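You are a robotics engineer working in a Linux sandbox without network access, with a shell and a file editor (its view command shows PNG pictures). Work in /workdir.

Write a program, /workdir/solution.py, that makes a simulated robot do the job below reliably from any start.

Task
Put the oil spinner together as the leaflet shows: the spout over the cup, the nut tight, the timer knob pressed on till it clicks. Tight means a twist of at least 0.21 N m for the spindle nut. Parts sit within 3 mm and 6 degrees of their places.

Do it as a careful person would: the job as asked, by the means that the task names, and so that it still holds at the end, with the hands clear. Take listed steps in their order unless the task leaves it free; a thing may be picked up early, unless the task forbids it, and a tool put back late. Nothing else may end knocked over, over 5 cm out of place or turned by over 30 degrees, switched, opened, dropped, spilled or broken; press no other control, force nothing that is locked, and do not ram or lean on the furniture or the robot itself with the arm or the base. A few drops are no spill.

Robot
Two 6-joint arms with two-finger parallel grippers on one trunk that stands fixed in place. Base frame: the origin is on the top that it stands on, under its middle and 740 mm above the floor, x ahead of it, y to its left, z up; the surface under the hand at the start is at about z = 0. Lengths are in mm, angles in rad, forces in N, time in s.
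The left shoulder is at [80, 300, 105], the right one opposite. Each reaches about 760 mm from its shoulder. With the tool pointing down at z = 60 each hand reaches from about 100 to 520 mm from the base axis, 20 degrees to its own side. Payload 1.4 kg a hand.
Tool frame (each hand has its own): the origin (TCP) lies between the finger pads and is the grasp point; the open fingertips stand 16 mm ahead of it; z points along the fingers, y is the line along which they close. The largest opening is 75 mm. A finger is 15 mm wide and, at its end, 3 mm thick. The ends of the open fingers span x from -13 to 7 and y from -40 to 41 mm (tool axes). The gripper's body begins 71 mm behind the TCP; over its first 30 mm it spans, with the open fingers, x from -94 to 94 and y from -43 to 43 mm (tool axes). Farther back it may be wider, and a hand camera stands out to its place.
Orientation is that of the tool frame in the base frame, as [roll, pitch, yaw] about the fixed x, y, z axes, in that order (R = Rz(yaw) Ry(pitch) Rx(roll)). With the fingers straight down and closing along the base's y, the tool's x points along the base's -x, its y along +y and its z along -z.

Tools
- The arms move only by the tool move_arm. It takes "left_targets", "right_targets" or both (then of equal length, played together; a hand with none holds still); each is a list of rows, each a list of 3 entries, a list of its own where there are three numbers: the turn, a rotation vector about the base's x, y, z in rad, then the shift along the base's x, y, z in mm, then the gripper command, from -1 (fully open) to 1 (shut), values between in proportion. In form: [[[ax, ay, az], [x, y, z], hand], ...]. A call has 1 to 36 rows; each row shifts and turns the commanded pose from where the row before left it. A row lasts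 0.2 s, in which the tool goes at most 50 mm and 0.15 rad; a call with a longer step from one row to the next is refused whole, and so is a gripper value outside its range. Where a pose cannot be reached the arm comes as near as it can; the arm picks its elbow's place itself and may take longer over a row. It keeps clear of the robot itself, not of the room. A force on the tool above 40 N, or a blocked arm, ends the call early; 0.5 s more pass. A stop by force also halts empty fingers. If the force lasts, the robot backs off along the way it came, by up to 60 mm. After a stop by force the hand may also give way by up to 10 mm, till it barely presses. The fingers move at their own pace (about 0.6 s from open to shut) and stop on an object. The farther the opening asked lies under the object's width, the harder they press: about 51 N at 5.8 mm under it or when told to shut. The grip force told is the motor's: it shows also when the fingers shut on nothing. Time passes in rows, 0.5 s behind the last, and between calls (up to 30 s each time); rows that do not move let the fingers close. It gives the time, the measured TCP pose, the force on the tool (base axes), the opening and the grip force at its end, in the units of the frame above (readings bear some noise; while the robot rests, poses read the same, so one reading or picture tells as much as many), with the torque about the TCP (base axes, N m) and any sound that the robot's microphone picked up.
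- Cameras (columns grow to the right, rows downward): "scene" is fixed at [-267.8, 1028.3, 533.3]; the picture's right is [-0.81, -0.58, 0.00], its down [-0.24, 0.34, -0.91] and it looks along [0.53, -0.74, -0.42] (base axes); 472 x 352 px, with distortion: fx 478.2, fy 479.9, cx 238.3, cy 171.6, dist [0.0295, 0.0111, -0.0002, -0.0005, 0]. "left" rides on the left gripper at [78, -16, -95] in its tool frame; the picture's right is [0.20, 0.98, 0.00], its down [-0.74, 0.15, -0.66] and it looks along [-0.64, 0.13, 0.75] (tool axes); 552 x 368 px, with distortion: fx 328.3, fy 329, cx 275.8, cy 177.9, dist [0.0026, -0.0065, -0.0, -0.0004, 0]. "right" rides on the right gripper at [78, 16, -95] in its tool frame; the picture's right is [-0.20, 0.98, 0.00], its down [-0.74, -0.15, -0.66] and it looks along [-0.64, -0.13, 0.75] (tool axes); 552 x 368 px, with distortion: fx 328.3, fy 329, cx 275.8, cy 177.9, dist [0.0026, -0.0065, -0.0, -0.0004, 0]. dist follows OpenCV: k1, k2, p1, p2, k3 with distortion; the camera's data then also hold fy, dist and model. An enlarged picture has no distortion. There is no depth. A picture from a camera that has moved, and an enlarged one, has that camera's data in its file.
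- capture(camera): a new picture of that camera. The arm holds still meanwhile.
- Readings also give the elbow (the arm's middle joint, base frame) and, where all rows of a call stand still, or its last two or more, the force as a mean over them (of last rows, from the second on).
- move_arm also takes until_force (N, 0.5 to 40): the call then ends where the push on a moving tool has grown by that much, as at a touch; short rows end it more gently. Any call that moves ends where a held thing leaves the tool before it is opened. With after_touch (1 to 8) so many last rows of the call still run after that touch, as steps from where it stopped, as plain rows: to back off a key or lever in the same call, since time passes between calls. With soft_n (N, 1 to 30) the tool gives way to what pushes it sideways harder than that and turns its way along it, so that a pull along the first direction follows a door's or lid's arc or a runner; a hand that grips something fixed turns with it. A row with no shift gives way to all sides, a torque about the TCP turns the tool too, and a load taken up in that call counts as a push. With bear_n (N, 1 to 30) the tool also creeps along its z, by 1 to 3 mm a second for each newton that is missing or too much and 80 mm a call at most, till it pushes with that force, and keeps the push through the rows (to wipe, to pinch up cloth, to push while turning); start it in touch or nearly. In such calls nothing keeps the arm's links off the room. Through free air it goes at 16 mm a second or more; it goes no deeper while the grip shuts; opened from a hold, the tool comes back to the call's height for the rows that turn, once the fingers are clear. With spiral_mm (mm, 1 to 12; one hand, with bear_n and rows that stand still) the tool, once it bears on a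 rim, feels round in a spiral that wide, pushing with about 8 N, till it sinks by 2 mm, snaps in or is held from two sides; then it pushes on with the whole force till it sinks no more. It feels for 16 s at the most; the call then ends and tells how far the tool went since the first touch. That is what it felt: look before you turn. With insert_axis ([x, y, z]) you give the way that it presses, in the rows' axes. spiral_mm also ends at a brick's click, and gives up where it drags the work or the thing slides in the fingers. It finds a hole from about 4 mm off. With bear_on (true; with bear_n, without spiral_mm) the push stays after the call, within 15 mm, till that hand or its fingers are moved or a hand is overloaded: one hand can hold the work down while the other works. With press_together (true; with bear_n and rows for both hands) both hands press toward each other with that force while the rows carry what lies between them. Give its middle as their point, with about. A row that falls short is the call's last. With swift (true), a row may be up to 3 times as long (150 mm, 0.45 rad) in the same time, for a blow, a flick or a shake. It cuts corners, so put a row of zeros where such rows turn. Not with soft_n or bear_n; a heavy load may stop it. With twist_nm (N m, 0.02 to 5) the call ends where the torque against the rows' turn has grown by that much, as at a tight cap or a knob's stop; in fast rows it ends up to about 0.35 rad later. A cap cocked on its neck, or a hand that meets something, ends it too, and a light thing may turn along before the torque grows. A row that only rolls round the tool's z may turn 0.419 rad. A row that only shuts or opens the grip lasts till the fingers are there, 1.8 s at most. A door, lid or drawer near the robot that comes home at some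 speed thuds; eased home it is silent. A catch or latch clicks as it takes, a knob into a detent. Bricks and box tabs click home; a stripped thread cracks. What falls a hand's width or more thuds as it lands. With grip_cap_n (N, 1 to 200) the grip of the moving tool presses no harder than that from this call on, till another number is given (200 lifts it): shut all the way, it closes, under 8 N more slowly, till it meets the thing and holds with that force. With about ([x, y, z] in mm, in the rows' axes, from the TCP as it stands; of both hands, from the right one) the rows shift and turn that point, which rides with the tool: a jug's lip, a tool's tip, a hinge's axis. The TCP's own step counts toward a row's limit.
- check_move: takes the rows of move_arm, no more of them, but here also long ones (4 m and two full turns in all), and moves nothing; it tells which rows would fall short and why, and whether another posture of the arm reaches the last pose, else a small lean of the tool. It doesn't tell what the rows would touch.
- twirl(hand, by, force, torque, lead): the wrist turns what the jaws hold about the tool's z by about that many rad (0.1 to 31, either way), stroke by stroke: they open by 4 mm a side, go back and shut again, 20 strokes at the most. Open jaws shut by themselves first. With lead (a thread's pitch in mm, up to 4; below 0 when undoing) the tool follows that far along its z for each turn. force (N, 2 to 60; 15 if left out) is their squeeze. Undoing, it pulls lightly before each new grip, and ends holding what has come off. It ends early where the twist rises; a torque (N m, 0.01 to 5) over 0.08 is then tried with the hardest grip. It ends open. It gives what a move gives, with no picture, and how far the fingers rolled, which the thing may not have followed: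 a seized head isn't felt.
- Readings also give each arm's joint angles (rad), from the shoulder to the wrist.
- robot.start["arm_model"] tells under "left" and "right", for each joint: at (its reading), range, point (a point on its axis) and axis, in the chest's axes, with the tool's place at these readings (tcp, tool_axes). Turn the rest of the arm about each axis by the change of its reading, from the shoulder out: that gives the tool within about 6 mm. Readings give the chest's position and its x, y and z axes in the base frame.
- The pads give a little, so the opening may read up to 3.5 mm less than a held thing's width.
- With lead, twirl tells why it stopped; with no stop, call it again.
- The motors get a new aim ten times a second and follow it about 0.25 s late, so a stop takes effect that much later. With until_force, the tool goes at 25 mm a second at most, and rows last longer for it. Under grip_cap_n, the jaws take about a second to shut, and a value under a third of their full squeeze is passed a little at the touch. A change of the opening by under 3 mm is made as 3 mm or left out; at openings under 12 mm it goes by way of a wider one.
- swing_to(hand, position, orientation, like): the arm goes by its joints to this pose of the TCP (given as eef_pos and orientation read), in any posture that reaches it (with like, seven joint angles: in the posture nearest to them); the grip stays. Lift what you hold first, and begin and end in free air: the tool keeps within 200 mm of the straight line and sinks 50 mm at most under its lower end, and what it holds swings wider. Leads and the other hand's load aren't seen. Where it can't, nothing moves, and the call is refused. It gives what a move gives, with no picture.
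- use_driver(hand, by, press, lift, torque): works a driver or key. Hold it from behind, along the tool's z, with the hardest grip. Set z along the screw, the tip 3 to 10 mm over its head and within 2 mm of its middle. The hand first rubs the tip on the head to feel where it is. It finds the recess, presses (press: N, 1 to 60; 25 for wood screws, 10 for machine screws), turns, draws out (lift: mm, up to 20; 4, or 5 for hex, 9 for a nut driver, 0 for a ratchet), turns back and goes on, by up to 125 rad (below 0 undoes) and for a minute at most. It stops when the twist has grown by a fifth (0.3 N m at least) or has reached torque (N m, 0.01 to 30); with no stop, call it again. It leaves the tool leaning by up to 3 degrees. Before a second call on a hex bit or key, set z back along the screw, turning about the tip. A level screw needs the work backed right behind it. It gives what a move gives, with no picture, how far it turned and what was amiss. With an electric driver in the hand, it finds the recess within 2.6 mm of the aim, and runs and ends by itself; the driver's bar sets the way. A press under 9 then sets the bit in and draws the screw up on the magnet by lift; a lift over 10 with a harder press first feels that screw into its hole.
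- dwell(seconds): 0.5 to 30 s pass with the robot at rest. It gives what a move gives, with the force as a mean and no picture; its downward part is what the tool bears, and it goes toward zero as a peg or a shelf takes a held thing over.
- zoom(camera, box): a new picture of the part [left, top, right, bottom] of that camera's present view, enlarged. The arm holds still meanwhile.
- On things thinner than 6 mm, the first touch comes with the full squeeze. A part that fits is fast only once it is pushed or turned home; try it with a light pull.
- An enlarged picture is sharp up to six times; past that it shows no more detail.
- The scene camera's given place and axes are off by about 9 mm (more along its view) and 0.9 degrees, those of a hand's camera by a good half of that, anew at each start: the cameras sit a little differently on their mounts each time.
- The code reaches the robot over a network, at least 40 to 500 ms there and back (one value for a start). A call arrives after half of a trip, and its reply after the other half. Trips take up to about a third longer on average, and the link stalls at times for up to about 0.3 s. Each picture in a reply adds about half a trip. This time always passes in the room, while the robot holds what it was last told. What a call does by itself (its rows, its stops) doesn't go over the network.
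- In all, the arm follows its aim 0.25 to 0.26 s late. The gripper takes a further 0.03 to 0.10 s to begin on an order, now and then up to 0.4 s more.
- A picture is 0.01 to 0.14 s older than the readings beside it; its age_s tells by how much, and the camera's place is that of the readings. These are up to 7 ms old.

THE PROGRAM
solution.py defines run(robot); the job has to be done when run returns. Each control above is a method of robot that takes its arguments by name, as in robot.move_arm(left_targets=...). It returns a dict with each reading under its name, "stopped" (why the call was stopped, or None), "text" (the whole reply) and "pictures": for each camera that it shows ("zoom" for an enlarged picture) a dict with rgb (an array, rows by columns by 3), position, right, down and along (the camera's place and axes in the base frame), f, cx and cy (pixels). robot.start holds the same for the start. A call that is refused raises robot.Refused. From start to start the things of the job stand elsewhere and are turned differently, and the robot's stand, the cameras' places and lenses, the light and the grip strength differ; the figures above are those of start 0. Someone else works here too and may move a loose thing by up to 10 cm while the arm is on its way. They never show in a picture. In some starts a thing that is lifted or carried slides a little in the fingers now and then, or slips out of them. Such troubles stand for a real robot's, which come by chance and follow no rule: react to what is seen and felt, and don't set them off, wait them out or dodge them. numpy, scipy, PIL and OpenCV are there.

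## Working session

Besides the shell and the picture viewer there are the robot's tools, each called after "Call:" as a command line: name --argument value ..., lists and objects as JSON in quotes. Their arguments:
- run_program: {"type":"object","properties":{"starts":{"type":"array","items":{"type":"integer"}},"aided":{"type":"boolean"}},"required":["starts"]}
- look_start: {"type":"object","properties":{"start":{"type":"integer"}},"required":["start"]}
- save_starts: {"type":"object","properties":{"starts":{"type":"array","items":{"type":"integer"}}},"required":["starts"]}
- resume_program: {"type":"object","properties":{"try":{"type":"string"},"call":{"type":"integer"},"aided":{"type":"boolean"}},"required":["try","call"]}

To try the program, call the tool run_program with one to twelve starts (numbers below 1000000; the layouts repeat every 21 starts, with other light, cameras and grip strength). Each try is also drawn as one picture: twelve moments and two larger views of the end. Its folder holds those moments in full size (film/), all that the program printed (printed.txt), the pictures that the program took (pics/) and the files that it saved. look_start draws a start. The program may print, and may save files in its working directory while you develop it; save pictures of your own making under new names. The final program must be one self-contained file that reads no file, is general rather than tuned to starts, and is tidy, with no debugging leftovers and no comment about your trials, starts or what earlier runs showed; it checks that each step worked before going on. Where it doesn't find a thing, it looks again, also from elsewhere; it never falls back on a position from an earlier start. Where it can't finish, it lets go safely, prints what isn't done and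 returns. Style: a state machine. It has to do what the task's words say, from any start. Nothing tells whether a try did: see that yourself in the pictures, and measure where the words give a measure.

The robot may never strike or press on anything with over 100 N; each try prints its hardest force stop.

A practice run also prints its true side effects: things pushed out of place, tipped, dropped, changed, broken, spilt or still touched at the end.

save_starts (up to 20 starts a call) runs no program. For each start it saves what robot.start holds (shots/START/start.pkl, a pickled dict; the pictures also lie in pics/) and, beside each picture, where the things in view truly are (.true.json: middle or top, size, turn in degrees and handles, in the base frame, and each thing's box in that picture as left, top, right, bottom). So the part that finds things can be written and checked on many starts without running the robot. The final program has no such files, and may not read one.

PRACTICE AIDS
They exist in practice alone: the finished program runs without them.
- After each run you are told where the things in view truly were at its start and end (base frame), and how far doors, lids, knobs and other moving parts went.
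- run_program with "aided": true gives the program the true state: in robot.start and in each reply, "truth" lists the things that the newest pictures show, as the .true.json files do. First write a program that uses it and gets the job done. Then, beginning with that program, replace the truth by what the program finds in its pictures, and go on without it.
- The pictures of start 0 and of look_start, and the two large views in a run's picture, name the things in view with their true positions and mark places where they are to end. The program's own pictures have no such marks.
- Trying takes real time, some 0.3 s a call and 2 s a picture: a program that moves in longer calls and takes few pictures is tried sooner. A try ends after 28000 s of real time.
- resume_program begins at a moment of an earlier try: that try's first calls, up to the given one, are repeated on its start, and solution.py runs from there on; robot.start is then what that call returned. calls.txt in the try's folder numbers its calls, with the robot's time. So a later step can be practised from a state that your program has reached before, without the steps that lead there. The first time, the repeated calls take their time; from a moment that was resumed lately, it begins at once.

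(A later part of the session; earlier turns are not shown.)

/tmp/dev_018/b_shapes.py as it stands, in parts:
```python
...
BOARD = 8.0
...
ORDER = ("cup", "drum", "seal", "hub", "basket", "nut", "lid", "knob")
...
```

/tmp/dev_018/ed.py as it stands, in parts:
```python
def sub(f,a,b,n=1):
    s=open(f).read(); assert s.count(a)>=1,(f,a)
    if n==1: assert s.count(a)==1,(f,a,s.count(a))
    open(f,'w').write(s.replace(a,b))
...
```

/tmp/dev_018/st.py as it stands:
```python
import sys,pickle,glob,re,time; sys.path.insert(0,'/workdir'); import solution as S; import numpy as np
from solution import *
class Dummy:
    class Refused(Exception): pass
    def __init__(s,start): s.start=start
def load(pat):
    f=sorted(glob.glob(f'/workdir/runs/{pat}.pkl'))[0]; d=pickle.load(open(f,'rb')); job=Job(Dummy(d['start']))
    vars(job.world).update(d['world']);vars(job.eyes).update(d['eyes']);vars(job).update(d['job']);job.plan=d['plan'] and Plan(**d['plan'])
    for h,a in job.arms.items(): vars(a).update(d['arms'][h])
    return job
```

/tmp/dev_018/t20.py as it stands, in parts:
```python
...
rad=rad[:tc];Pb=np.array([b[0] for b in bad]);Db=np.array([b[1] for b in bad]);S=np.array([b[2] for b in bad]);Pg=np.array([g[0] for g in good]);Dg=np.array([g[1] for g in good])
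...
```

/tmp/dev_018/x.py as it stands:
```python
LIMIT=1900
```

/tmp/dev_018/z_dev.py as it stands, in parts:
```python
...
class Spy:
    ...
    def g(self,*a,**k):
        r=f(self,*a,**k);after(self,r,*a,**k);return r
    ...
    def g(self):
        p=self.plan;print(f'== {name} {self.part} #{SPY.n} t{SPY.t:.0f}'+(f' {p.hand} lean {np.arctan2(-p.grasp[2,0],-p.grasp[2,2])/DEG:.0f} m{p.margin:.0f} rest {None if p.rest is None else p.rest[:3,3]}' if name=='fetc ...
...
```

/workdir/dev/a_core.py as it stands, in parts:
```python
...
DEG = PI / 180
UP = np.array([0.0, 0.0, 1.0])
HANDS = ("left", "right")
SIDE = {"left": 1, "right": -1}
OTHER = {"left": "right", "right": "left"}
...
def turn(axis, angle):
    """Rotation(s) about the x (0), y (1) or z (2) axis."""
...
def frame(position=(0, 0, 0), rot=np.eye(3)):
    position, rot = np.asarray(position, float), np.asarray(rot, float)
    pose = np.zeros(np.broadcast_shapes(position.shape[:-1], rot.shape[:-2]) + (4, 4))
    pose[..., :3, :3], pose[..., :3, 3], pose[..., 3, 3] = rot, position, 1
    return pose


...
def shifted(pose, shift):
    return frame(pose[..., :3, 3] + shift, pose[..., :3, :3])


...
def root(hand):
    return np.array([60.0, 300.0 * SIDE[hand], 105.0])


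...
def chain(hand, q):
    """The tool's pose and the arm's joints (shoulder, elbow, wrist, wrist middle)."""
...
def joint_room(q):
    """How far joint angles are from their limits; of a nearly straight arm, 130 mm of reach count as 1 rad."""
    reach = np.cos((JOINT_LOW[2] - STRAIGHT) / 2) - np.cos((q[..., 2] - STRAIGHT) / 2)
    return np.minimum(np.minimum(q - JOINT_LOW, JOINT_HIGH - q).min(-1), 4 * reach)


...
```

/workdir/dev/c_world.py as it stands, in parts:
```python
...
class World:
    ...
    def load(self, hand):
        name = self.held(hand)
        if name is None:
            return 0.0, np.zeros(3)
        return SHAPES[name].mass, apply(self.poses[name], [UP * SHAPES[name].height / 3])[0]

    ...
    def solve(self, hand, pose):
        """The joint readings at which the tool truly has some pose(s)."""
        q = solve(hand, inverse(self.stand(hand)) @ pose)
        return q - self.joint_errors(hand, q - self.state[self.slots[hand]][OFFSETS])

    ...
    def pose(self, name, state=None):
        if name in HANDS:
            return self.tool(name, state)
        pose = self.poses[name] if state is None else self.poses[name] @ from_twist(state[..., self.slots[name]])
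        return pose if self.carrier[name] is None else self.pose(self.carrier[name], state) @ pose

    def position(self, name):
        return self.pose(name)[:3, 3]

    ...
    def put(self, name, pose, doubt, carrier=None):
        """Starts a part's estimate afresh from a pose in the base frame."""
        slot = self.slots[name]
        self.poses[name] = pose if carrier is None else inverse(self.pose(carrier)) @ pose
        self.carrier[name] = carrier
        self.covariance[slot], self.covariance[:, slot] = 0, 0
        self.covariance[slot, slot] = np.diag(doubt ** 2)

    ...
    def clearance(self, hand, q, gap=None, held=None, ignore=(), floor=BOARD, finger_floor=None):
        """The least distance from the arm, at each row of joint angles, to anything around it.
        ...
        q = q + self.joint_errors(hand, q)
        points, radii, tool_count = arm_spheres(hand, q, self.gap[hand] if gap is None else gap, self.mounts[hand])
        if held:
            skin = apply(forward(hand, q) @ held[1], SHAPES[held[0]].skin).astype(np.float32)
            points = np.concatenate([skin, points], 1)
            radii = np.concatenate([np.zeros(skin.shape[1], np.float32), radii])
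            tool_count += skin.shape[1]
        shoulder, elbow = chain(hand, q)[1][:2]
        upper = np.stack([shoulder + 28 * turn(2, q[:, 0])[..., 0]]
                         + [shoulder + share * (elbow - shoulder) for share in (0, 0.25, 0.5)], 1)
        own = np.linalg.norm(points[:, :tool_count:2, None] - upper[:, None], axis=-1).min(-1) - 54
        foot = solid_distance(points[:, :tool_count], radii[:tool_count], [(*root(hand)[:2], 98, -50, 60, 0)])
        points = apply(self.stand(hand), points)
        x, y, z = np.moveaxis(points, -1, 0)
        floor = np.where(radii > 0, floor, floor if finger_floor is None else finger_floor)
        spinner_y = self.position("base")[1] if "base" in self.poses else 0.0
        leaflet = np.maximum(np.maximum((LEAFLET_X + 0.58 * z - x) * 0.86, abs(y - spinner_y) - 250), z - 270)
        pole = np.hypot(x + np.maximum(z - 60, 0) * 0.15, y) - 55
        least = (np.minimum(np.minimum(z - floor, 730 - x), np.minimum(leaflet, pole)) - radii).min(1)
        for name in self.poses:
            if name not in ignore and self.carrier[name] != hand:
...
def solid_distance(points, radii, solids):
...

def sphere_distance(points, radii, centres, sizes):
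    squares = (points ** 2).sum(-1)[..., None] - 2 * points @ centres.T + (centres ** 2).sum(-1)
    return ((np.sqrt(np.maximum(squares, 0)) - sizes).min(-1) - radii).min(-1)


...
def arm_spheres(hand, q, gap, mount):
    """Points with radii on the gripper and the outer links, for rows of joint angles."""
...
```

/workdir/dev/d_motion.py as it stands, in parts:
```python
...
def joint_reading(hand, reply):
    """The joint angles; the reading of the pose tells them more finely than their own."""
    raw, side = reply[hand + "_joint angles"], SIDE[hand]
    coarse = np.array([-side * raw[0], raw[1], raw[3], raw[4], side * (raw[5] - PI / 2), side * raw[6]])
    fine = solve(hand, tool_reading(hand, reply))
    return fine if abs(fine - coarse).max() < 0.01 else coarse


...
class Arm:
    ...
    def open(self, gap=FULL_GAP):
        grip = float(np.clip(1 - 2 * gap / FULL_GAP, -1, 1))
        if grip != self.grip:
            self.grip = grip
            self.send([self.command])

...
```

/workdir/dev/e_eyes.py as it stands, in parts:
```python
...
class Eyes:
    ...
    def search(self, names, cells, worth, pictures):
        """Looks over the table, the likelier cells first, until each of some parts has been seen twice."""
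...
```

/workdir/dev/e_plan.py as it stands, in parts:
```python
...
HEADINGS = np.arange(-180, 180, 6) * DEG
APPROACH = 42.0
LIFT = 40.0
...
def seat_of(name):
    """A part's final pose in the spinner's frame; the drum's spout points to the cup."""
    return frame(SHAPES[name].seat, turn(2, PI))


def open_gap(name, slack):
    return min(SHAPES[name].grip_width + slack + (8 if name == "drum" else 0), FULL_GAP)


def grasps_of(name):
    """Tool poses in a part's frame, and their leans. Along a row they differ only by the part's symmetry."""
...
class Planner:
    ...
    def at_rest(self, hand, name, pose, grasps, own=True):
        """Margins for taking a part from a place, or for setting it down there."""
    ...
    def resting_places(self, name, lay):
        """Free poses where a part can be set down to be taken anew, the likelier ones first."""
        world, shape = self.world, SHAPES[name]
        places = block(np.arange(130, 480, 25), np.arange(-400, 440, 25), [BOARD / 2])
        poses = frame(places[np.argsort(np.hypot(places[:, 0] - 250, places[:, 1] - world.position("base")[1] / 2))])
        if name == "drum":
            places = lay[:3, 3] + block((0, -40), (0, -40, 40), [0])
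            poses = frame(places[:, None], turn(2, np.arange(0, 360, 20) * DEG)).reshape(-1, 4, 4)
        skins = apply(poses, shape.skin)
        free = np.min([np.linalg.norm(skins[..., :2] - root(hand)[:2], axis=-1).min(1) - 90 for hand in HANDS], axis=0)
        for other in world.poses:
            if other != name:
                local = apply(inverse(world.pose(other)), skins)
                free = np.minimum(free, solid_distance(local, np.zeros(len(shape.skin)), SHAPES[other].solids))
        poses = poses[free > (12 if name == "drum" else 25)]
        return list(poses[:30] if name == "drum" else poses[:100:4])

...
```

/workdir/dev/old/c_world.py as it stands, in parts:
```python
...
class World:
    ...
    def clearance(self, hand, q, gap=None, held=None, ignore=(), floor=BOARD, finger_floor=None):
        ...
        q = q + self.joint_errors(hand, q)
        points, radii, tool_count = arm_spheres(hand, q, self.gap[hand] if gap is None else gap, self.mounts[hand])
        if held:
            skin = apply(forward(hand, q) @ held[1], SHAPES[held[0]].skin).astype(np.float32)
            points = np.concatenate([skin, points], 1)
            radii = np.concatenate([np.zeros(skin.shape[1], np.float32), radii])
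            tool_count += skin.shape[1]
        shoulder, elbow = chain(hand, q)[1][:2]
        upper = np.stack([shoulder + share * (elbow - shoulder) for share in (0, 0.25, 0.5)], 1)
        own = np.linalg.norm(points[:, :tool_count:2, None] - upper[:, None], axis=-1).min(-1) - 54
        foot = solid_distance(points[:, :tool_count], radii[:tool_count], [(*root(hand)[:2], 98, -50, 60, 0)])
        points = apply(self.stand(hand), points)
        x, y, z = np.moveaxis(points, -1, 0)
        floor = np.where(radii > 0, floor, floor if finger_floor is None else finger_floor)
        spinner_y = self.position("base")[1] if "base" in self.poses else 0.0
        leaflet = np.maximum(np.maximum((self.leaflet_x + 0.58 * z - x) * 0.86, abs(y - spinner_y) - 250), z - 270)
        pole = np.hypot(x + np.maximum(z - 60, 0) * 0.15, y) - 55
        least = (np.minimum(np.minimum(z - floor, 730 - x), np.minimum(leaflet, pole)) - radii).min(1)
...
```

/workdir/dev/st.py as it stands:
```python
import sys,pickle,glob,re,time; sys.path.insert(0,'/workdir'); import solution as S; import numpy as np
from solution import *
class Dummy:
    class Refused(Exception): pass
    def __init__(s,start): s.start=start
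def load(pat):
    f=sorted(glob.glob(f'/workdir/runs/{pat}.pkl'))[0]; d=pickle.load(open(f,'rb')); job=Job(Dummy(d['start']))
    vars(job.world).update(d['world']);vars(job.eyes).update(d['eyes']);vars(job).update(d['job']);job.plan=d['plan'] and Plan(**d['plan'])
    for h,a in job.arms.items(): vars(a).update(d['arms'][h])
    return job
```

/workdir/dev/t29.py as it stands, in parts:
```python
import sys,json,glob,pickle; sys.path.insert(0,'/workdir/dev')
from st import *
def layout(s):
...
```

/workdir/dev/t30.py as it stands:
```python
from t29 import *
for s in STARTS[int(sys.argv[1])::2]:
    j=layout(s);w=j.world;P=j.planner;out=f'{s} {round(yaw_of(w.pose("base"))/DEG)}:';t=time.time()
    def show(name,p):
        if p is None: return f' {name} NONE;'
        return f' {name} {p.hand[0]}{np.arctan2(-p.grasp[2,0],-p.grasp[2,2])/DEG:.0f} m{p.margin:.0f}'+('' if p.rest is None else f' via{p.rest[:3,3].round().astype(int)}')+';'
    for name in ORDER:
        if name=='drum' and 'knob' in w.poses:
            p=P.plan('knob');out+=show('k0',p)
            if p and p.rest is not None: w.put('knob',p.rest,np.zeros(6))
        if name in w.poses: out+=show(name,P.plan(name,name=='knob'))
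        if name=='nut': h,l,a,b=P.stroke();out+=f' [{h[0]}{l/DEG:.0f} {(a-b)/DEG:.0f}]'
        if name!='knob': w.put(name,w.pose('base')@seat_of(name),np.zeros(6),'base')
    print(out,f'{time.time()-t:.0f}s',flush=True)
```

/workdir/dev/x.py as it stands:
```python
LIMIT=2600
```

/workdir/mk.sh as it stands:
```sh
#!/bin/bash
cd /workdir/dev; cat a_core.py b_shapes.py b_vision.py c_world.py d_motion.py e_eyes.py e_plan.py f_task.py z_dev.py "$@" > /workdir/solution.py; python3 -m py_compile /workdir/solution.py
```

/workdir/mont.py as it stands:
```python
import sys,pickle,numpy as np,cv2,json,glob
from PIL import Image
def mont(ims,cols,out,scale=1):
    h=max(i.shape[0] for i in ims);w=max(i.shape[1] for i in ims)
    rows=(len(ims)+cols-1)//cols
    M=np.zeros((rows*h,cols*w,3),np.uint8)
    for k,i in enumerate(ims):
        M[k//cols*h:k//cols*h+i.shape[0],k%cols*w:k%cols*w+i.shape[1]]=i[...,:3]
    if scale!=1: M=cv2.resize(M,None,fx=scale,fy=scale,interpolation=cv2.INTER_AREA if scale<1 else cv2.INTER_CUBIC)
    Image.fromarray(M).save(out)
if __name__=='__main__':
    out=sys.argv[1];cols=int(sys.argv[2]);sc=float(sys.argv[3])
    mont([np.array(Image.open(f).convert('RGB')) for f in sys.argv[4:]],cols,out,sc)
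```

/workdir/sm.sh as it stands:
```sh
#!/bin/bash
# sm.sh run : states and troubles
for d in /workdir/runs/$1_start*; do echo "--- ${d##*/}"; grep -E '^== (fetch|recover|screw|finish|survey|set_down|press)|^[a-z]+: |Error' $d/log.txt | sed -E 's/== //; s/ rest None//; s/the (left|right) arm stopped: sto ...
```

```bash
cd /workdir; ./sm.sh 017 | cut -c1-900; cat > /tmp/a.py <<'E'
import sys; sys.path.insert(0,'/workdir/dev')
from t29 import *
np.set_printoptions(precision=2,suppress=True,linewidth=190)
j=layout(3);w=j.world;name='nut'
for n in ORDER[:5]: w.put(n,w.pose('base')@seat_of(n),np.zeros(6),'base')
gr,le=grasps_of(name);print(w.position(name),{n:w.position(n).round() for n in w.poses})
hand='right'
tk=j.planner.at_rest(hand,name,w.pose(name),gr)
tools=w.pose(name)@gr
for l in range(len(le)):
    q=w.solve(hand,tools[l]);jr=np.min([joint_room(w.solve(hand,t)) for t in (tools[l],tools[l]@frame(-APPROACH*UP),shifted(tools[l],LIFT*UP))],axis=0)
    c=w.clearance(hand,q,open_gap(name,16),None,[name,'left'],BOARD,-5)
    c[jr<.02]=-99
    print(round(le[l]/DEG),'room',jr.max().round(2),'best clearance at grasp',c.max().round(1),HEADINGS[c.argmax()]/DEG,'margin',tk[l].max().round(1))
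E
python3 /tmp/a.py
```

```text
--- 017_start0
survey base #16 t38 | cup #33 t92 left/35 m22 | drum #68 t150 left/50 m13 | seal #114 t225 left/25 m11 | hub #148 t281 left/25 m11 | basket #187 t340 left/35 m9 | nut #244 t450 left/30 m14 | screw nut #281 t500 | nut: the left arm finds no free way | screw nut #283 t506 | nut: the left arm finds no free way | screw nut #285 t509 | nut: the left arm finds no free way | screw nut #287 t512 | nut: the left arm finds no free way | screw nut #289 t514 | nut: the left arm finds no free way | screw nut #291 t517 | nut: the left arm finds no free way | screw nut #293 t520 | nut: the left arm finds no free way | finish nut #294 t522 | 
--- 017_start17
survey base #16 t42 | cup #37 t100 left/15 m19 | knob #77 t177 left/-0 m3 rest [123.9  52.7  55. ] | set_down knob #87 t189 | knob #104 t244 left/30 m3 rest [123.1  53.   55.1] | set_down knob #114 t257 | knob #131 t302 left/30 m3 rest [122.9  52.9  55.3] | set_down knob #141 t312 | knob #157 t356 right/-0 m3 rest [122.3  53.1  55.3] | set_down knob #168 t371 | drum #189 t406 left/50 m13 | seal #229 t478 left/10 m10 rest [455.  25.   4.] | set_down seal #241 t493 | seal #255 t521 right/25 m11 | hub #287 t574 left/30 m12 | hub:  the held thing left the tool | hub: it is not in the fingers | hub #307 t605 left/30 m12 | basket #353 t666 right/35 m9 | basket:  the held thing left the tool | basket: it is not in the fingers | basket #373 t698 right/35 m9 | nut #425 t780 right/30 m14 | nut:  the held thing left the tool | nut: it is not in the fingers | nut #447 t816 right/30 m14 | screw nut #
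--- 017_start3
survey base #21 t54 | cup #78 t215 left/25 m20 rest [205.  50.   4.] | set_down cup #88 t228 | cup #101 t257 right/10 m22 | drum #137 t316 left/50 m13 | seal #186 t402 right/30 m11 | seal: the right arm stopped: out of reach | seal #195 t420 right/30 m11 | seal: the right arm stopped: out of reach | seal #207 t442 right/30 m11 | seal: the right arm stopped: out of reach | seal #214 t457 right/30 m11 | hub #250 t521 right/30 m12 | basket #282 t574 right/35 m9 | basket: the right arm cannot reach there | basket: it cannot be seated as it is held | basket: it cannot be seated as it is held | set_down basket #300 t606 | basket: the right arm finds no free way | set_down basket #300 t606 | basket: the right arm finds no free way | set_down basket #300 t606 | basket: the right arm finds no free way | set_down basket #300 t606 | basket: the right arm finds no free way | finish basket #300 t606 
--- 017_start8
survey base #18 t42 | cup #49 t123 left/45 m18 | drum #91 t196 left/45 m16 | seal #204 t340 left/25 m9 | hub #234 t404 left/-5 m11 rest [ 355. -125.    4.] | set_down hub #244 t416 | hub #258 t445 left/25 m12 | basket #294 t501 left/35 m9 | nut #333 t575 left/30 m14 | screw nut #375 t630 | nut: the left arm finds no free way | screw nut #377 t636 | nut: the left arm finds no free way | screw nut #379 t639 | nut: the left arm finds no free way | screw nut #381 t642 | nut: the left arm finds no free way | screw nut #383 t644 | nut: the left arm finds no free way | screw nut #385 t647 | nut: the left arm finds no free way | screw nut #387 t650 | nut: the left arm finds no free way | finish nut #388 t652 | 
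[ 127. -366.    0.] {'base': array([ 285., -100.,    0.]), 'cup': array([ 407., -144.,    8.]), 'drum': array([ 285., -100.,   85.]), 'seal': array([ 285., -100.,  109.]), 'hub': array([ 285., -100.,  121.]), 'basket': array([ 285., -100.,  137.]), 'nut': array([ 127., -366.,    0.]), 'lid': array([ 516., -547.,    6.]), 'knob': array([89., 76.,  0.])}
-55 room 0.23 best clearance at grasp -26.8 -84.0 margin 0.0
-50 room 0.21 best clearance at grasp -15.5 -54.0 margin 0.0
-45 room 0.2 best clearance at grasp -10.4 -42.0 margin 0.0
-40 room 0.2 best clearance at grasp -10.4 -42.0 margin 0.0
-35 room 0.2 best clearance at grasp -10.3 -42.0 margin 0.0
-30 room 0.2 best clearance at grasp -12.2 -48.0 margin 0.0
-25 room 0.21 best clearance at grasp -13.1 -54.0 margin 0.0
-20 room 0.22 best clearance at grasp -14.9 -54.0 margin 0.0
-15 room 0.24 best clearance at grasp -15.2 -59.99999999999999 margin 0.0
-10 room 0.26 best clearance at grasp -14.8 -59.99999999999999 margin 0.0
-5 room 0.28 best clearance at grasp -17.2 -66.0 margin 0.0
0 room 0.29 best clearance at grasp -18.8 -66.0 margin 0.0
5 room 0.3 best clearance at grasp -22.4 -59.99999999999999 margin 0.0
10 room 0.3 best clearance at grasp -28.4 -59.99999999999999 margin 0.0
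15 room 0.29 best clearance at grasp -33.1 -54.0 margin 0.0
20 room 0.28 best clearance at grasp -36.3 -72.0 margin 0.0
25 room 0.25 best clearance at grasp -35.7 -6.0 margin 0.0
30 room 0.22 best clearance at grasp -32.3 -90.0 margin 0.0
35 room 0.11 best clearance at grasp -46.9 -48.0 margin 0.0
40 room -0.14 best clearance at grasp -99.0 -180.0 margin 0.0
45 room -0.39 best clearance at grasp -99.0 -180.0 margin 0.0
50 room -0.55 best clearance at grasp -99.0 -180.0 margin 0.0
55 room -0.66 best clearance at grasp -99.0 -180.0 margin 0.0
60 room -0.75 best clearance at grasp -99.0 -180.0 margin 0.0
65 room -0.83 best clearance at grasp -99.0 -180.0 margin 0.0
70 room -0.89 best clearance at grasp -99.0 -180.0 margin 0.0
75 room -0.95 best clearance at grasp -99.0 -180.0 margin 0.0
```

```bash
cd /workdir; grep -l "check_move STOP" runs/*/log.txt; cat dev/x2.py | head -50; ls runs/017_start3/o*.jpg | head -70 | xargs -n1 basename | tr '\n' ' '; grep -n "NEW nut\|NEW knob\|NEW seal" runs/017_start3/log.txt; grep -h "robot's body" runs/017_start3/log.txt | cut -c1-220
```

```text
runs/015_start8/log.txt
LIMIT=700
def MAIN(job):
    job.to_do=['knob','nut'];job.knob_ready=True;mode=int(SPY.start['left_eef_pos'][0]*10)%2;print('mode',mode);w=job.world
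    def tr(n):
        t=SPY.truth.get(n);return t and (t['centre'],t['yaw'],t['tilt'])
    def press():
        arm=job.arm;arm.touching=True
        if mode:
            job.descend(SHAPES['knob'].hover-HOVER+1)
            r=job.robot.move_arm(**{arm.hand+'_targets':[[[0,0,0],[0,0,0],1]]*3},bear_n=28,spiral_mm=3,insert_axis=[0,0,-1]);arm.reply=r
            w.read(arm.hand,joint_reading(arm.hand,r),r[arm.hand+'_finger_gap']);arm.command=arm.joints+arm.bias
            print('spiral',r['time'],job.miss(0)*DG,FORCE(arm));job.watch();print(job.miss(0)*DG,tr('knob'))
        else:
            start=arm.tool
            for d in range(12,58,5):
                try: arm.line(shifted(start,-d*UP),5)
                except Trouble as e: print(e);break
                print('push',d,job.miss(0)*DG,FORCE(arm),(arm.command-arm.joints)*1e3)
                if d%10==2: job.watch();print(job.miss(0)*DG,tr('knob'))
                if 'click' in arm.reply['text'] or arm.reply[arm.hand+'_contact_force'][2]>33: break
            job.watch();print(job.miss(0)*DG,tr('knob'));arm.line(arm.tool)
        job.release('base',14,30);arm.measure_friction;job.watch();print('after',job.miss(0)*DG,tr('knob'));job.to_do.remove('knob');return job.choose
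    def start_nut():
        arm=job.arm;start=arm.tool;arm.touching=True
        for d in range(11,30,3):
            arm.line(shifted(start,-d*UP),5);lag=arm.tool[2,3]-start[2,3]+d;print('down',d,f'lag {lag:.1f}',job.miss(0)*DG,FORCE(arm))
            if lag>5: break
        job.watch();print(job.miss(0)*DG,tr('nut'))
        def sweep(angle,dz,**o):
            tool=arm.tool;axis=w.position('base');a=np.linspace(0,angle,14)[1:]
            P=np.array([shifted(turned_about(tool,axis,x),dz*UP*min(1,4*x/angle)) for x in a]);Q=arm.solve(P);ok=(joint_room(Q)>.03);Q=Q[:np.argmin(np.append(ok,False))]
            st=arm.send(arm.commands_for(np.vstack([arm.joints,Q]),40),**o);return st,offset(arm.tool,P[len(Q)-1])*DG,len(Q)
        poses,m=job.planner.seating_poses(arm.hand,'nut');i=np.argmin([abs(wrap(yaw_of(p)-yaw_of(job.goal))) for p in poses]);k=np.argmin(np.append(np.roll(m[::-1],i+1)>5,False));ang=min(k-1,24)*6*DEG;print('first',ang/DEG)
        print(sweep(-ang,-3,twist_nm=.4),FORCE(arm));job.watch();print(job.miss(0)*DG,tr('nut'))
        arm.open(46);w.hand_over('nut','base');arm.touching=False
        hand,lean,a,b=job.planner.stroke(w.pose('nut'),[arm.hand]);print('stroke',lean/DEG,a/DEG,b/DEG);head=np.arctan2(-arm.tool[0,1],arm.tool[1,1])
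        for s in range(9):
            z=w.position('nut')[2];G=lambda h:frame([*w.position('base')[:2],z+19],attitude(h,lean))@frame(-PAD)
            head=np.arctan2(-arm.tool[0,1],arm.tool[1,1]);head=b+wrap(head-b)
            arm.follow(arm.solve(np.array([G(h) for h in np.linspace(head,a,14)[1:]])),45);arm.settle(G(a),spread([1.5,1.5,2],3));t0=SPY.t
            arm.close(22);arm.touching=True;g=arm.gap
            print('S',s,g,sweep(b-a,-1,twist_nm=.4),FORCE(arm));arm.open(46);arm.touching=False
            w.loosen('nut',np.diag(spread([.3,.3,1.5],.5)**2));job.eyes.look(OTHER[arm.hand],job.eyes.skin('nut'),40);print('   ',SPY.t,job.miss(0)[:5]*DG[:5],tr('nut'))
        job.to_do.remove('nut');return None
    job.press=press;job.start_nut=start_nut;job.run()
o010r.jpg o012r.jpg o014r.jpg o016r.jpg o019l.jpg o021l.jpg o024r.jpg o026r.jpg o028r.jpg o031l.jpg o033l.jpg o035l.jpg o037l.jpg o039l.jpg o042r.jpg o045r.jpg o047r.jpg o049r.jpg o051r.jpg o053r.jpg o055r.jpg o057r.jpg o060l.jpg o062l.jpg o064l.jpg o066l.jpg o068l.jpg o070l.jpg o072l.jpg o075r.jpg o078l.jpg o081l.jpg o083l.jpg o085l.jpg o088l.jpg o090l.jpg o101r.jpg o104r.jpg o106r.jpg o108r.jpg o111r.jpg o113r.jpg o115l.jpg o117r.jpg o119r.jpg o120l.jpg o122r.jpg o123l.jpg o125r.jpg o126l.jpg o131r.jpg o134l.jpg o137l.jpg o140l.jpg o142l.jpg o144l.jpg o147l.jpg o149l.jpg o151r.jpg o153l.jpg o154r.jpg o158l.jpg o159r.jpg o162l.jpg o163r.jpg o168l.jpg o169r.jpg o171l.jpg o172r.jpg o174l.jpg 19:  #31l NEW seal q0.89 s3 n28 10/6 [135.2 212.1   1.8] err [0.4 0.5 1.7] tilt 4.3/0
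24:  #47r NEW nut q0.75 s7 n35 7/-/10 [ 127.3 -363.5    1.6] err [0.  2.  1.6] tilt 2.6/0
  #190 move_arm STOP None ["right hand out of reach, approached as far as the arm can: row 1 (row 1: the arm would meet the robot's body; short by 15.0 mm and 0.035 rad)"]
  #202 move_arm STOP None ["right hand out of reach, approached as far as the arm can: row 1 (row 1: the arm would meet the robot's body; short by 4.0 mm and 0.0 rad)"]
  #209 move_arm STOP None ["right hand out of reach, approached as far as the arm can: row 14 (row 14: the arm would meet the robot's body; short by 5.0 mm and 0.07 rad)"]
```

```bash
cd /workdir; python3 mont.py m1.png 2 1.3 runs/017_start3/o031l.jpg runs/017_start3/o047r.jpg shots/3/pics/000_scene.png runs/017_start3/o190r.jpg runs/017_start3/o189r.jpg 2>&1 | tail -1; ls runs/017_start3/o1[89]*; ls runs/015_start8; grep -A30 "^def MAIN" runs/015_start8/solution.py | cut -c1-250
```

```text
FileNotFoundError: [Errno 2] No such file or directory: 'runs/017_start3/o190r.jpg'
runs/017_start3/o182l.jpg
runs/017_start3/o186r.jpg
runs/017_start3/o189r.jpg
runs/017_start3/o195r.jpg
runs/017_start3/o198r.jpg
calls.txt
film
film.png
log.pkl
log.txt
pics
printed.txt
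rec.pkl
solution.py
def MAIN(job): job.run()
LIMIT=500
def MAIN(job):
    job.prepare();rng=np.random.default_rng(int(SPY.start['left_eef_pos'][0]*10));rec=[]
    for a in job.arms.values(): a.follow(a.home[None])
    for it in range(4000):
        if len(rec)>=260: break
        h=HANDS[len(rec)%2];a=job.arms[h]
        ang=rng.uniform(-1.9,1.9);d=np.array([np.cos(ang),np.sin(ang),0]);R=attitude(ang+rng.uniform(-2,2),rng.uniform(-55,75)*DEG)
        z=rng.choice([15,25,50,120,200,300]);far=rng.uniform(260,330)
        P=frame(root(h)*[1,1,0]+np.linspace(far,far-168,22)[:,None]*d+[0,0,z],R);Q=solve(h,P)
        ok=joint_room(Q)>.03
        if not ok[:9].all(): continue
        Q=Q[:np.argmin(np.append(ok,False))]
        if abs(np.diff(Q,axis=0)).max()>.3: continue
        Q=np.vstack([np.linspace(a.command,Q[0],14)[:-1],Q]);sp,sh=steps_of(forward(h,Q))
        try: r=job.robot.check_move(**{h+'_targets':[[s.tolist(),t.tolist(),-1] for s,t in zip(sp,sh)]})
        except job.robot.Refused as e: continue
        rec.append((h,Q,r['text']))
    pickle.dump(rec,open('rec.pkl','wb'))
```

```bash
cd /workdir; python3 mont.py m1.png 2 1.3 runs/017_start3/o031l.jpg runs/017_start3/o047r.jpg shots/3/pics/000_scene.png runs/017_start3/o189r.jpg; ls runs/015_*/rec.pkl; grep -l rec.pkl dev/t*.py
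```

```text
runs/015_start8/rec.pkl
dev/t16.py
dev/t19.py
dev/t20.py
```

View /workdir/m1.png

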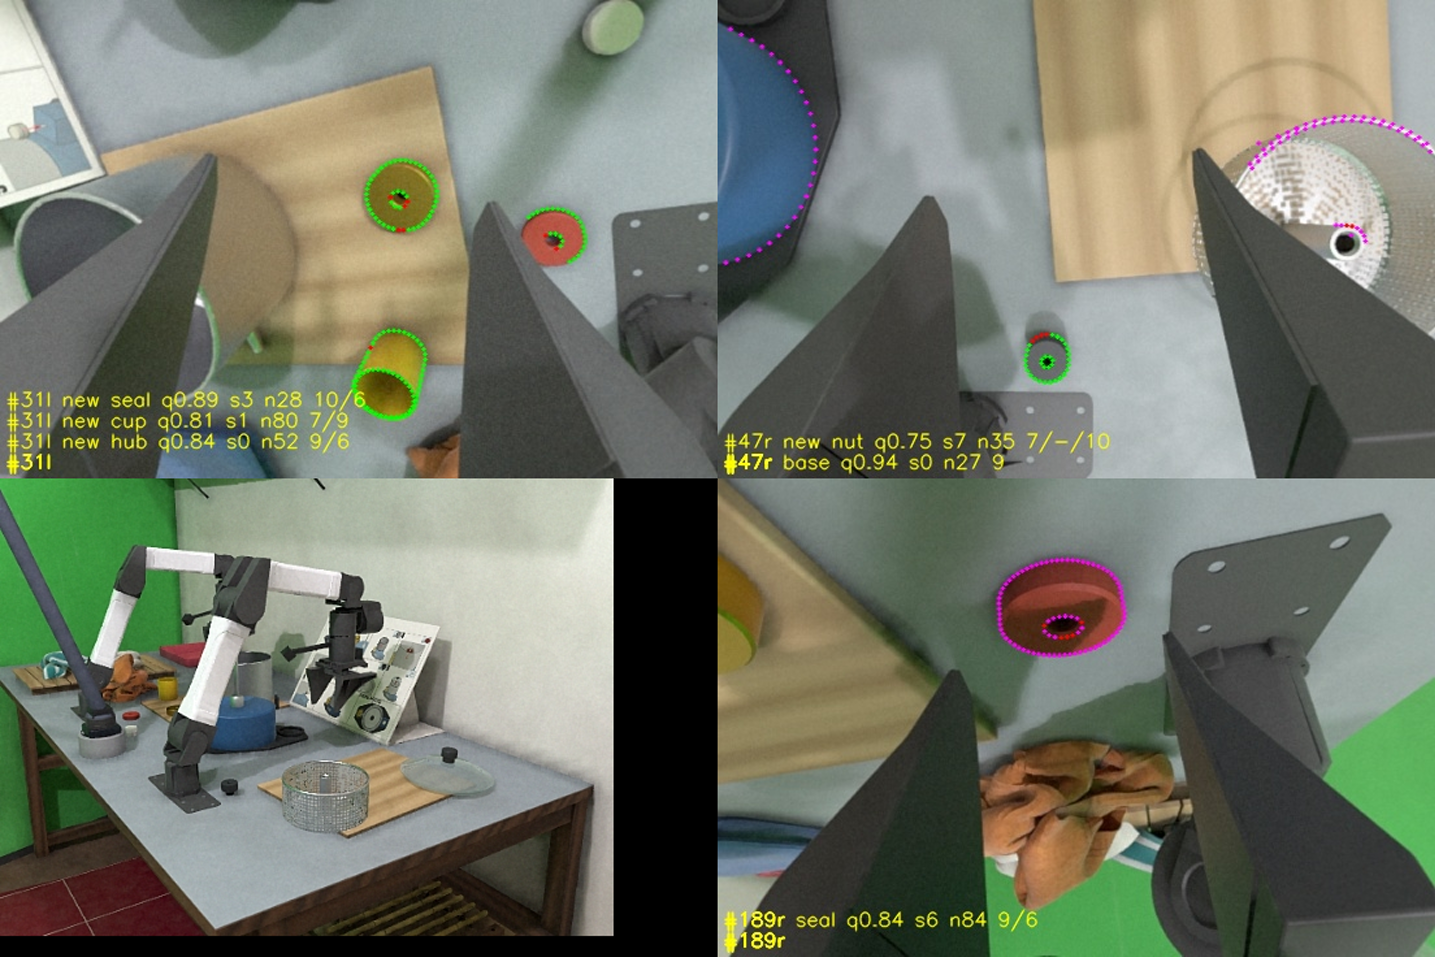

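```bash
cd /workdir; cat dev/t20.py | cut -c1-220; cat > /tmp/a.py <<'E'
import sys; sys.path.insert(0,'/workdir/dev')
from t29 import *
np.set_printoptions(precision=0,suppress=True,linewidth=190)
rec=pickle.load(open('/workdir/runs/015_start8/rec.pkl','rb'));j=layout(8);M=j.world.mounts
import collections;print(collections.Counter(re.sub(r'[\d.]+','N',re.sub(r'row [\d, ]+','',t))[:110] for h,Q,t in rec).most_common(6))
out=[]
for h,Q,t in rec:
    m=re.search(r"row (\d+): the arm would meet the robot's body",t)
    if not m: continue
    k=int(m[1])
    if k<15: continue
    q=Q[k];pts,rad,tc=arm_spheres(h,q[None],75,M[h]);p=(pts[0,:tc]-root(h)*[1,1,0])*[1,SIDE[h],1];r=np.hypot(p[:,0],p[:,1])-rad[:tc]
    low=p[:,2]-rad[:tc]<75
    i=np.argmin(r+1000*~low);i2=np.argmin(r)
    if low.any() and r[i]<125: out.append((np.arctan2(p[i,1],p[i,0])/DEG,r[i],p[i,2],rad[i],r[i2],p[i2,2]))
for o in sorted(out): print(np.array(o))
E
python3 /tmp/a.py
```

```text
from offl import *
import re,itertools
rec=pickle.load(open('../runs/015_start8/rec.pkl','rb'));bad=[];good=[]
for h,Q,t in rec:
    m=re.search(r'row (\d+): ([^;]*); short by ([\d.]+)',t);k=int(m[1]) if m else len(Q)
    if k<=14: continue
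    pts,rad,tc=arm_spheres(h,Q,75,MNT[h]);sh,el=chain(h,Q)[1][:2];pole=(np.hypot(pts[...,0]+np.maximum(pts[...,2]-60,0)*.15,pts[...,1])-rad).min(1)-55
    P=pts[:,:tc]-root(h)*[1,1,0];U=np.stack([sh+s*(el-sh) for s in (0,.25,.5)],1);du=(np.linalg.norm(pts[:,:tc,None]-U[:,None],axis=-1).min(-1)-rad[:tc]).min(1)
    if m and pole[k]>15: bad.append((P[k],du[k],float(m[3]),Q[k]))
    good.append((P[k-1],du[k-1]))
rad=rad[:tc];Pb=np.array([b[0] for b in bad]);Db=np.array([b[1] for b in bad]);S=np.array([b[2] for b in bad]);Pg=np.array([g[0] for g in good]);Dg=np.array([g[1] for g in good])
def cl(P,D,R,H,Ru,box):
    out=(np.maximum(abs(P[...,0]),abs(P[...,1])) if box else np.hypot(P[...,0],P[...,1]))-R;ov=P[...,2]-H
    return np.minimum(((np.hypot(np.maximum(out,0),np.maximum(ov,0))+np.minimum(np.maximum(out,ov),0))-rad).min(1),D-Ru)
res=[]
for R,H,Ru,box in itertools.product(range(50,105,3),range(10,110,10),range(52,72,2),(0,1)):
    b=cl(Pb,Db,R,H,Ru,box);g=cl(Pg,Dg,R,H,Ru,box)
    res.append((np.maximum(b+3,0).sum()*4+np.maximum(-g,0).sum()*.3,R,H,Ru,box,b.max(),np.percentile(g,[5,25,50])))
for r in sorted(res,key=lambda r:r[0])[:5]+sorted([r for r in res if r[4]==0],key=lambda r:r[0])[:3]: print(r)
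[('every row is in reach', 127), ("right hand would fall short: (: the arm would meet the robot's body; short by N mm and N rad; no clear posture", 67), ("left hand would fall short: (: the arm would meet the robot's body; short by N mm and N rad; no clear posture ", 61), ("left hand would fall short: (: the arm would meet the robot's body; short by N mm and N rad; another posture o", 3), ("right hand would fall short: (: the arm would meet the robot's body; short by N mm and N rad; another posture ", 2)]
[-94. 109.  60.  14. 109.  60.]
[-88. 112.  36.   0. 112.  36.]
[-77.  98.  66.   0.  84. 107.]
[-76.  86.  74.   0.  86.  86.]
[-76.  93.  68.   0.  92.  82.]
[-72.  84.  64.   0.  84.  64.]
[-70.  68.  88.  14.  68.  88.]
[-67.  84.  65.   0.  82.  78.]
[-64.  90.  53.   0.  90.  53.]
[-59.  87.  37.   0.  47. 171.]
[-59.  76.  58.   0.  76.  58.]
[-58.  68.  66.   0.  68.  66.]
[-54.  54.  69.   0.  54.  81.]
[-50.  70.  55.   0.  70.  55.]
[-48. 105.  64.   0.  49. 142.]
[-41.  76.  66.   0.  75.  89.]
[-38.  79.  60.   0.  79.  60.]
[-36.  76.  65.   0.  42. 150.]
[-33.  69.  67.   0.  68.  81.]
[-30.  54.  64.  14.  54.  64.]
[-30.  64.  66.  14.  64.  66.]
[-29.  75.  65.   0.  45. 149.]
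[-27.  67.  82.  14.  67.  82.]
[-26.  54.  58.   0.  54.  58.]
[-23.  56.  73.   0.  56.  80.]
[-22.  58.  61.  14.  34. 197.]
[-19.  64.  65.   0.  61.  91.]
[-16.  57.  69.   0.  57.  69.]
[-16.  54.  58.   0.  54.  58.]
[ -9. 110.  73.   0.  56. 114.]
[-7. 47. 72.  0. 47. 72.]
[-6. 54. 55.  0. 54. 55.]
[-6. 48. 65.  0. 48. 65.]
[ -6.  73.  82.  14.  65. 102.]
[  4.  74.  74.   0.  59. 103.]
[ 4. 76. 86. 14. 76. 86.]
[  5. 125.  35.   0.  52. 157.]
[ 6. 55. 68.  0. 55. 68.]
[ 8. 72. 72.  0. 58. 99.]
[ 14.  77.  72.   0.  57. 127.]
[ 14. 124.   1.   0.  58. 130.]
[25. 58. 70.  0. 58. 70.]
[ 28.  87.   1.   0.  63. 133.]
[ 28.  77.  65.   0.  62. 107.]
[ 31.  74.  72.   0.  62. 112.]
[31. 49. 42. 14. 49. 42.]
[33. 70. 50.  0. 70. 50.]
[37. 57. 68.  0. 57. 68.]
[37. 42. 50.  0. 42. 50.]
[ 48.  72.  72.   0.  54. 129.]
[57. 91. 39. 14. 91. 39.]
[ 62. 101.  36.   0.  48. 165.]
[ 63.  92.  55.   0.  91. 156.]
[ 69.  94.  71.   0.  85. 103.]
[69. 88. 68.  0. 87. 92.]
[70. 91. 62.  0. 91. 62.]
[72. 87. 74.  0. 87. 76.]
[ 73. 113.  71.   0.  60. 101.]
[77. 91. 69.  0. 91. 69.]
[ 77. 100.  54.   0. 100.  54.]
[78. 87. 66.  0. 85. 80.]
[79. 93. 69.  0. 93. 69.]
[83. 96. 63.  0. 96. 63.]
[84. 53. 75. 14. 53. 75.]
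[ 84. 103.  37.   0. 103.  37.]
[85. 61. 89. 14. 61. 89.]
[85. 99. 16.  0. 99. 16.]
[89. 99. 55.  0. 99. 55.]
[ 90. 100.   5.   0. 100.   5.]
[91. 93. 66.  0. 92. 79.]
[94. 91. 73.  0. 91. 73.]
[ 95. 100.  49.   0. 100.  49.]
[ 96. 109.  51.   0. 109.  51.]
[ 97. 124.  67.   0.  52. 119.]
[101.  96.  70.   0.  85. 112.]
[105.  91.  64.   0.  90.  79.]
[108.  94.  72.   0.  82. 108.]
[109.  96.  54.   0.  96.  54.]
[109.  87.  72.   0.  87.  72.]
[110.  51.  85.  14.  47. 211.]
[114.  89.  68.   0.  89.  68.]
[116.  83.  65.   0.  80.  79.]
[118.  80.  74.   0.  77. 182.]
[118.  61.  71.   0.  49. 168.]
[130.  87.  67.   0.  87.  67.]
```

```bash
cd /workdir; cat > /tmp/a.py <<'E'
import sys; sys.path.insert(0,'/workdir/dev')
from t29 import *
import itertools
np.set_printoptions(precision=1,suppress=True,linewidth=190)
rec=pickle.load(open('/workdir/runs/015_start8/rec.pkl','rb'));j=layout(8);M=j.world.mounts
bad=[];good=[]
def feat(h,q,gap=75):
    pts,rad,tc=arm_spheres(h,q[None],gap,M[h]);sh,el=chain(h,q)[1][:2]
    pole=(np.hypot(pts[...,0]+np.maximum(pts[...,2]-60,0)*.15,pts[...,1])-rad).min()-55
    p=pts[0,:tc];P=(p-root(h)*[1,1,0]);loc=(p-sh)@turn(2,q[0]);up=loc@turn(1,q[1])
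    return P,loc,up,pole,rad[:tc]
for h,Q,t in rec:
    m=re.search(r'row (\d+): ([^;]*); short by ([\d.]+)',t);k=int(m[1]) if m else len(Q)
    if k<=14: continue
    if m and feat(h,Q[k])[3]>15: bad.append(feat(h,Q[k]))
    good.append(feat(h,Q[k-1]))
rad=bad[0][4]
def box(P,c,e):
    d=abs(P-c)-e;return (np.linalg.norm(np.maximum(d,0),axis=-1)+np.minimum(d.max(-1),0)-rad).min(-1)
B=[np.array([b[i] for b in bad]) for i in range(3)];G=[np.array([b[i] for b in good]) for i in range(3)]
def model(X,p):
    foot=box(X[0],[p[0],0,0],[p[1],p[2],p[3]])
    sh=box(X[1],[p[4],0,p[5]],[p[6],p[7],p[8]])
    up=box(X[2],[p[9],0,132],[p[10],p[11],132+p[12]])
    return np.stack([foot,sh,up])
def cost(p):
    b=model(B,p).min(0);g=model(G,p).min(0)
    return (np.maximum(b+1,0)**1.3).sum()*3+np.maximum(-g,0).sum()*.5
from scipy.optimize import minimize
rng=np.random.default_rng(0);p=np.array([0,48,108,68,-5,0,55,45,45,0,45,45,40.]);c=cost(p)
for it in range(5000):
    n=p+rng.normal(0,3,13)*(rng.random(13)<.3);cn=cost(n)
    if cn<c: p,c=n,cn
print(p,c);b=model(B,p);g=model(G,p)
print('bad',np.percentile(b.min(0),[0,25,50,75,90,100]),np.bincount(b.argmin(0)),'good',np.percentile(g.min(0),[0,5,10,25,50]))
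for r,h,idx in (('018_start1','left',(82,91,98,107,109,111,86,101)),('017_start3','right',(190,202,209,219,221,223))):
    d=pickle.load(open(f'/workdir/runs/{r}/log.pkl','rb'))
    for i in idx:
        n,k,rr=d['log'][i]
        if n!='move_arm': continue
        f=feat(h,joint_reading(h,rr),rr[h+'_finger_gap']);o=f[0]+(root(h)-root(OTHER[h]))
        print(r,i,'X' if 'out of reach' in rr['text'] else ' ',model([x[None] for x in f[:3]],p)[:,0],'pole %.0f'%f[3],'other foot',box(o[None],[p[0],0,0],p[1:4]))
E
OMP_NUM_THREADS=1 python3 /tmp/a.py
```

```text
[  5.9  38.4 110.4  54.1  -7.4  -4.4  41.7  42.8  39.7   3.9  43.6  21.9  34.8] 251.8380819941512
bad [-19.7 -10.5  -6.8  -3.3  -0.9   2.5] [48 24 29] good [-14.9  -8.4  -6.7  -3.    1.9]
018_start1 82 X [ 7.7 28.2 15.1] pole 158 other foot [560.4]
018_start1 91 X [ 1.1 35.5 14.9] pole 160 other foot [579.7]
018_start1 98 X [ 4.5 34.2 21.5] pole 157 other foot [583.2]
018_start1 107   [ 0.8 10.4 16.9] pole 161 other foot [548.5]
018_start1 109   [-1.1 10.4 21.1] pole 166 other foot [549.2]
018_start1 111   [ 0.4 10.3 22.2] pole 166 other foot [549.]
018_start1 86   [35.2 -0.3  2.6] pole 196 other foot [549.6]
018_start1 101   [32.9  4.1  6.3] pole 140 other foot [553.2]
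017_start3 190 X [247.7 302.  212.8] pole 46 other foot [-5.9]
017_start3 202 X [270.2 331.6 205.1] pole 58 other foot [-6.4]
017_start3 209 X [270.1 310.9 209.6] pole 38 other foot [9.6]
017_start3 219   [299.9 360.4 188.1] pole 62 other foot [1.1]
017_start3 221   [303.7 365.  190.4] pole 57 other foot [-4.]
017_start3 223   [304.4 365.8 190.6] pole 58 other foot [-3.6]
```

```bash
cd /workdir/dev; python3 - <<'E'
from ed import *
sub('c_world.py','''        upper = np.stack([shoulder + 28 * turn(2, q[:, 0])[..., 0]]
                         + [shoulder + share * (elbow - shoulder) for share in (0, 0.25, 0.5)], 1)
''','''        upper = np.stack([shoulder + share * (elbow - shoulder) for share in (0, 0.25, 0.5)], 1)
''')
sub('c_world.py','''        foot = solid_distance(points[:, :tool_count], radii[:tool_count], [(*root(hand)[:2], 98, -50, 60, 0)])
''','''        foot = (foot_distance(points[:, :tool_count]) - radii[:tool_count]).min(1)
''')
sub('c_world.py','''def sphere_distance(''','''def foot_distance(points):
    """The distance to the nearer of the boxes that the robot keeps free round the arms' feet."""
    out = np.stack([abs(points[..., 0] - 66) - 41, abs(abs(points[..., 1]) - 300) - 114, points[..., 2] - 57], -1)
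    return np.linalg.norm(out.clip(0), axis=-1) + out.max(-1).clip(None, 0)


def sphere_distance(''')
sub('e_plan.py','''        free = np.min([np.linalg.norm(skins[..., :2] - root(hand)[:2], axis=-1).min(1) - 90 for hand in HANDS], axis=0)
''','''        free = foot_distance(skins).min(1) - 10
''')
E
cd ..; ./mk.sh x.py; python3 dev/lint.py; cd dev; export OMP_NUM_THREADS=1; (python3 t30.py 0 & python3 t30.py 1; wait) 2>&1 | sort -n
```

```text
unused ['os']
0 4: cup l35 m22; k0 l-35 m4; drum l45 m22; seal l25 m11; hub l30 m12; basket l35 m9; nut l30 m14; [l50 114] lid r60 m22; knob l-35 m4; 6s
1 -93: cup l10 m22; k0 l5 m8 via[350  53  60]; drum l45 m22; seal l25 m11; hub l25 m12; basket l35 m9; nut l35 m13; [l45 114] lid r60 m21; knob r-40 m10; 7s
2 -169: cup l10 m22; k0 l-30 m8; drum l50 m22; hub l30 m12; basket l35 m9; nut l40 m13; [l40 102] lid r60 m22; knob l-30 m8; 5s
3 160: cup l25 m20 via[230  50   4]; k0 l5 m8 via[166 -41  60]; drum l50 m21; seal l-0 m10 via[255  75   4]; hub r25 m12; basket r35 m9; nut NONE; [l65 126] lid r40 m21; knob l60 m9; 53s
5 -10: cup l35 m22; k0 l25 m2 via[494  59  60]; drum l45 m20 via[429 352   8]; seal l30 m11; hub l30 m12; basket l45 m9; nut l30 m14; [l60 126] lid r50 m21; knob r-35 m3; 10s
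6 -92: cup l10 m22; k0 l10 m8 via[404  33  60]; drum l50 m17 via[465 562   8]; seal l-15 m10 via[255  75   4]; hub l30 m12; basket l35 m9; nut l35 m13; [l60 126] lid r60 m14; knob r-40 m10; 24s
7 -163: cup l10 m22; k0 l-0 m5 via[116   1  60]; drum l45 m18 via[430 467   8]; hub l25 m12; basket r35 m9; nut r30 m14; [r55 126] lid r40 m21; knob r70 m7; 8s
8 -90: cup l40 m17; k0 l10 m8 via[385  42  60]; drum l45 m22; seal l25 m11; hub l-15 m11 via[230  75   4]; basket l35 m9; nut l30 m14; [l55 120] lid l55 m21; knob r-40 m10; 20s
10 13: cup r50 m13; k0 r15 m5 via[424 -93  60]; drum l55 m14; seal r40 m10; hub r30 m12; basket r35 m9; nut r30 m14; [r50 114] lid r40 m21; knob l70 m7; 7s
13 -86: k0 l40 m8 via[ 382 -164   60]; drum l55 m10; seal r30 m11; hub l-0 m11 via[205  25   4]; basket r35 m9; nut r30 m14; [r50 120] lid r40 m21; knob r-35 m10; 21s
14 -4: cup l35 m22; k0 r-30 m4; drum l50 m13 via[438 167   8]; hub r30 m12; basket r35 m9; nut r30 m14; [r50 120] lid r40 m21; knob r-30 m4; 9s
15 0: cup l35 m22; k0 l-30 m3; drum l45 m20 via[465 405   8]; seal l30 m11; hub l25 m8; basket l35 m9; nut l50 m13; [l40 114] lid r55 m21; knob l-30 m3; 14s
17 159: cup l15 m19; k0 l-0 m8 via[122  49  60]; drum l45 m22; seal l30 m11; hub l30 m12; basket r35 m9; nut r30 m14; [l45 120] lid r40 m21; knob l60 m9; 9s
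18 172: k0 l-0 m8 via[198 -39  60]; drum l50 m22; seal l35 m11; hub r30 m12; basket r35 m9; [r60 126] lid r40 m21; knob r55 m9; 8s
19 -96: cup l40 m19; k0 l40 m8 via[338  43  60]; drum l45 m22; seal l25 m11; hub l25 m12; basket l35 m9; nut l30 m14; [l55 120] lid r60 m22; knob r-40 m10; 7s
```

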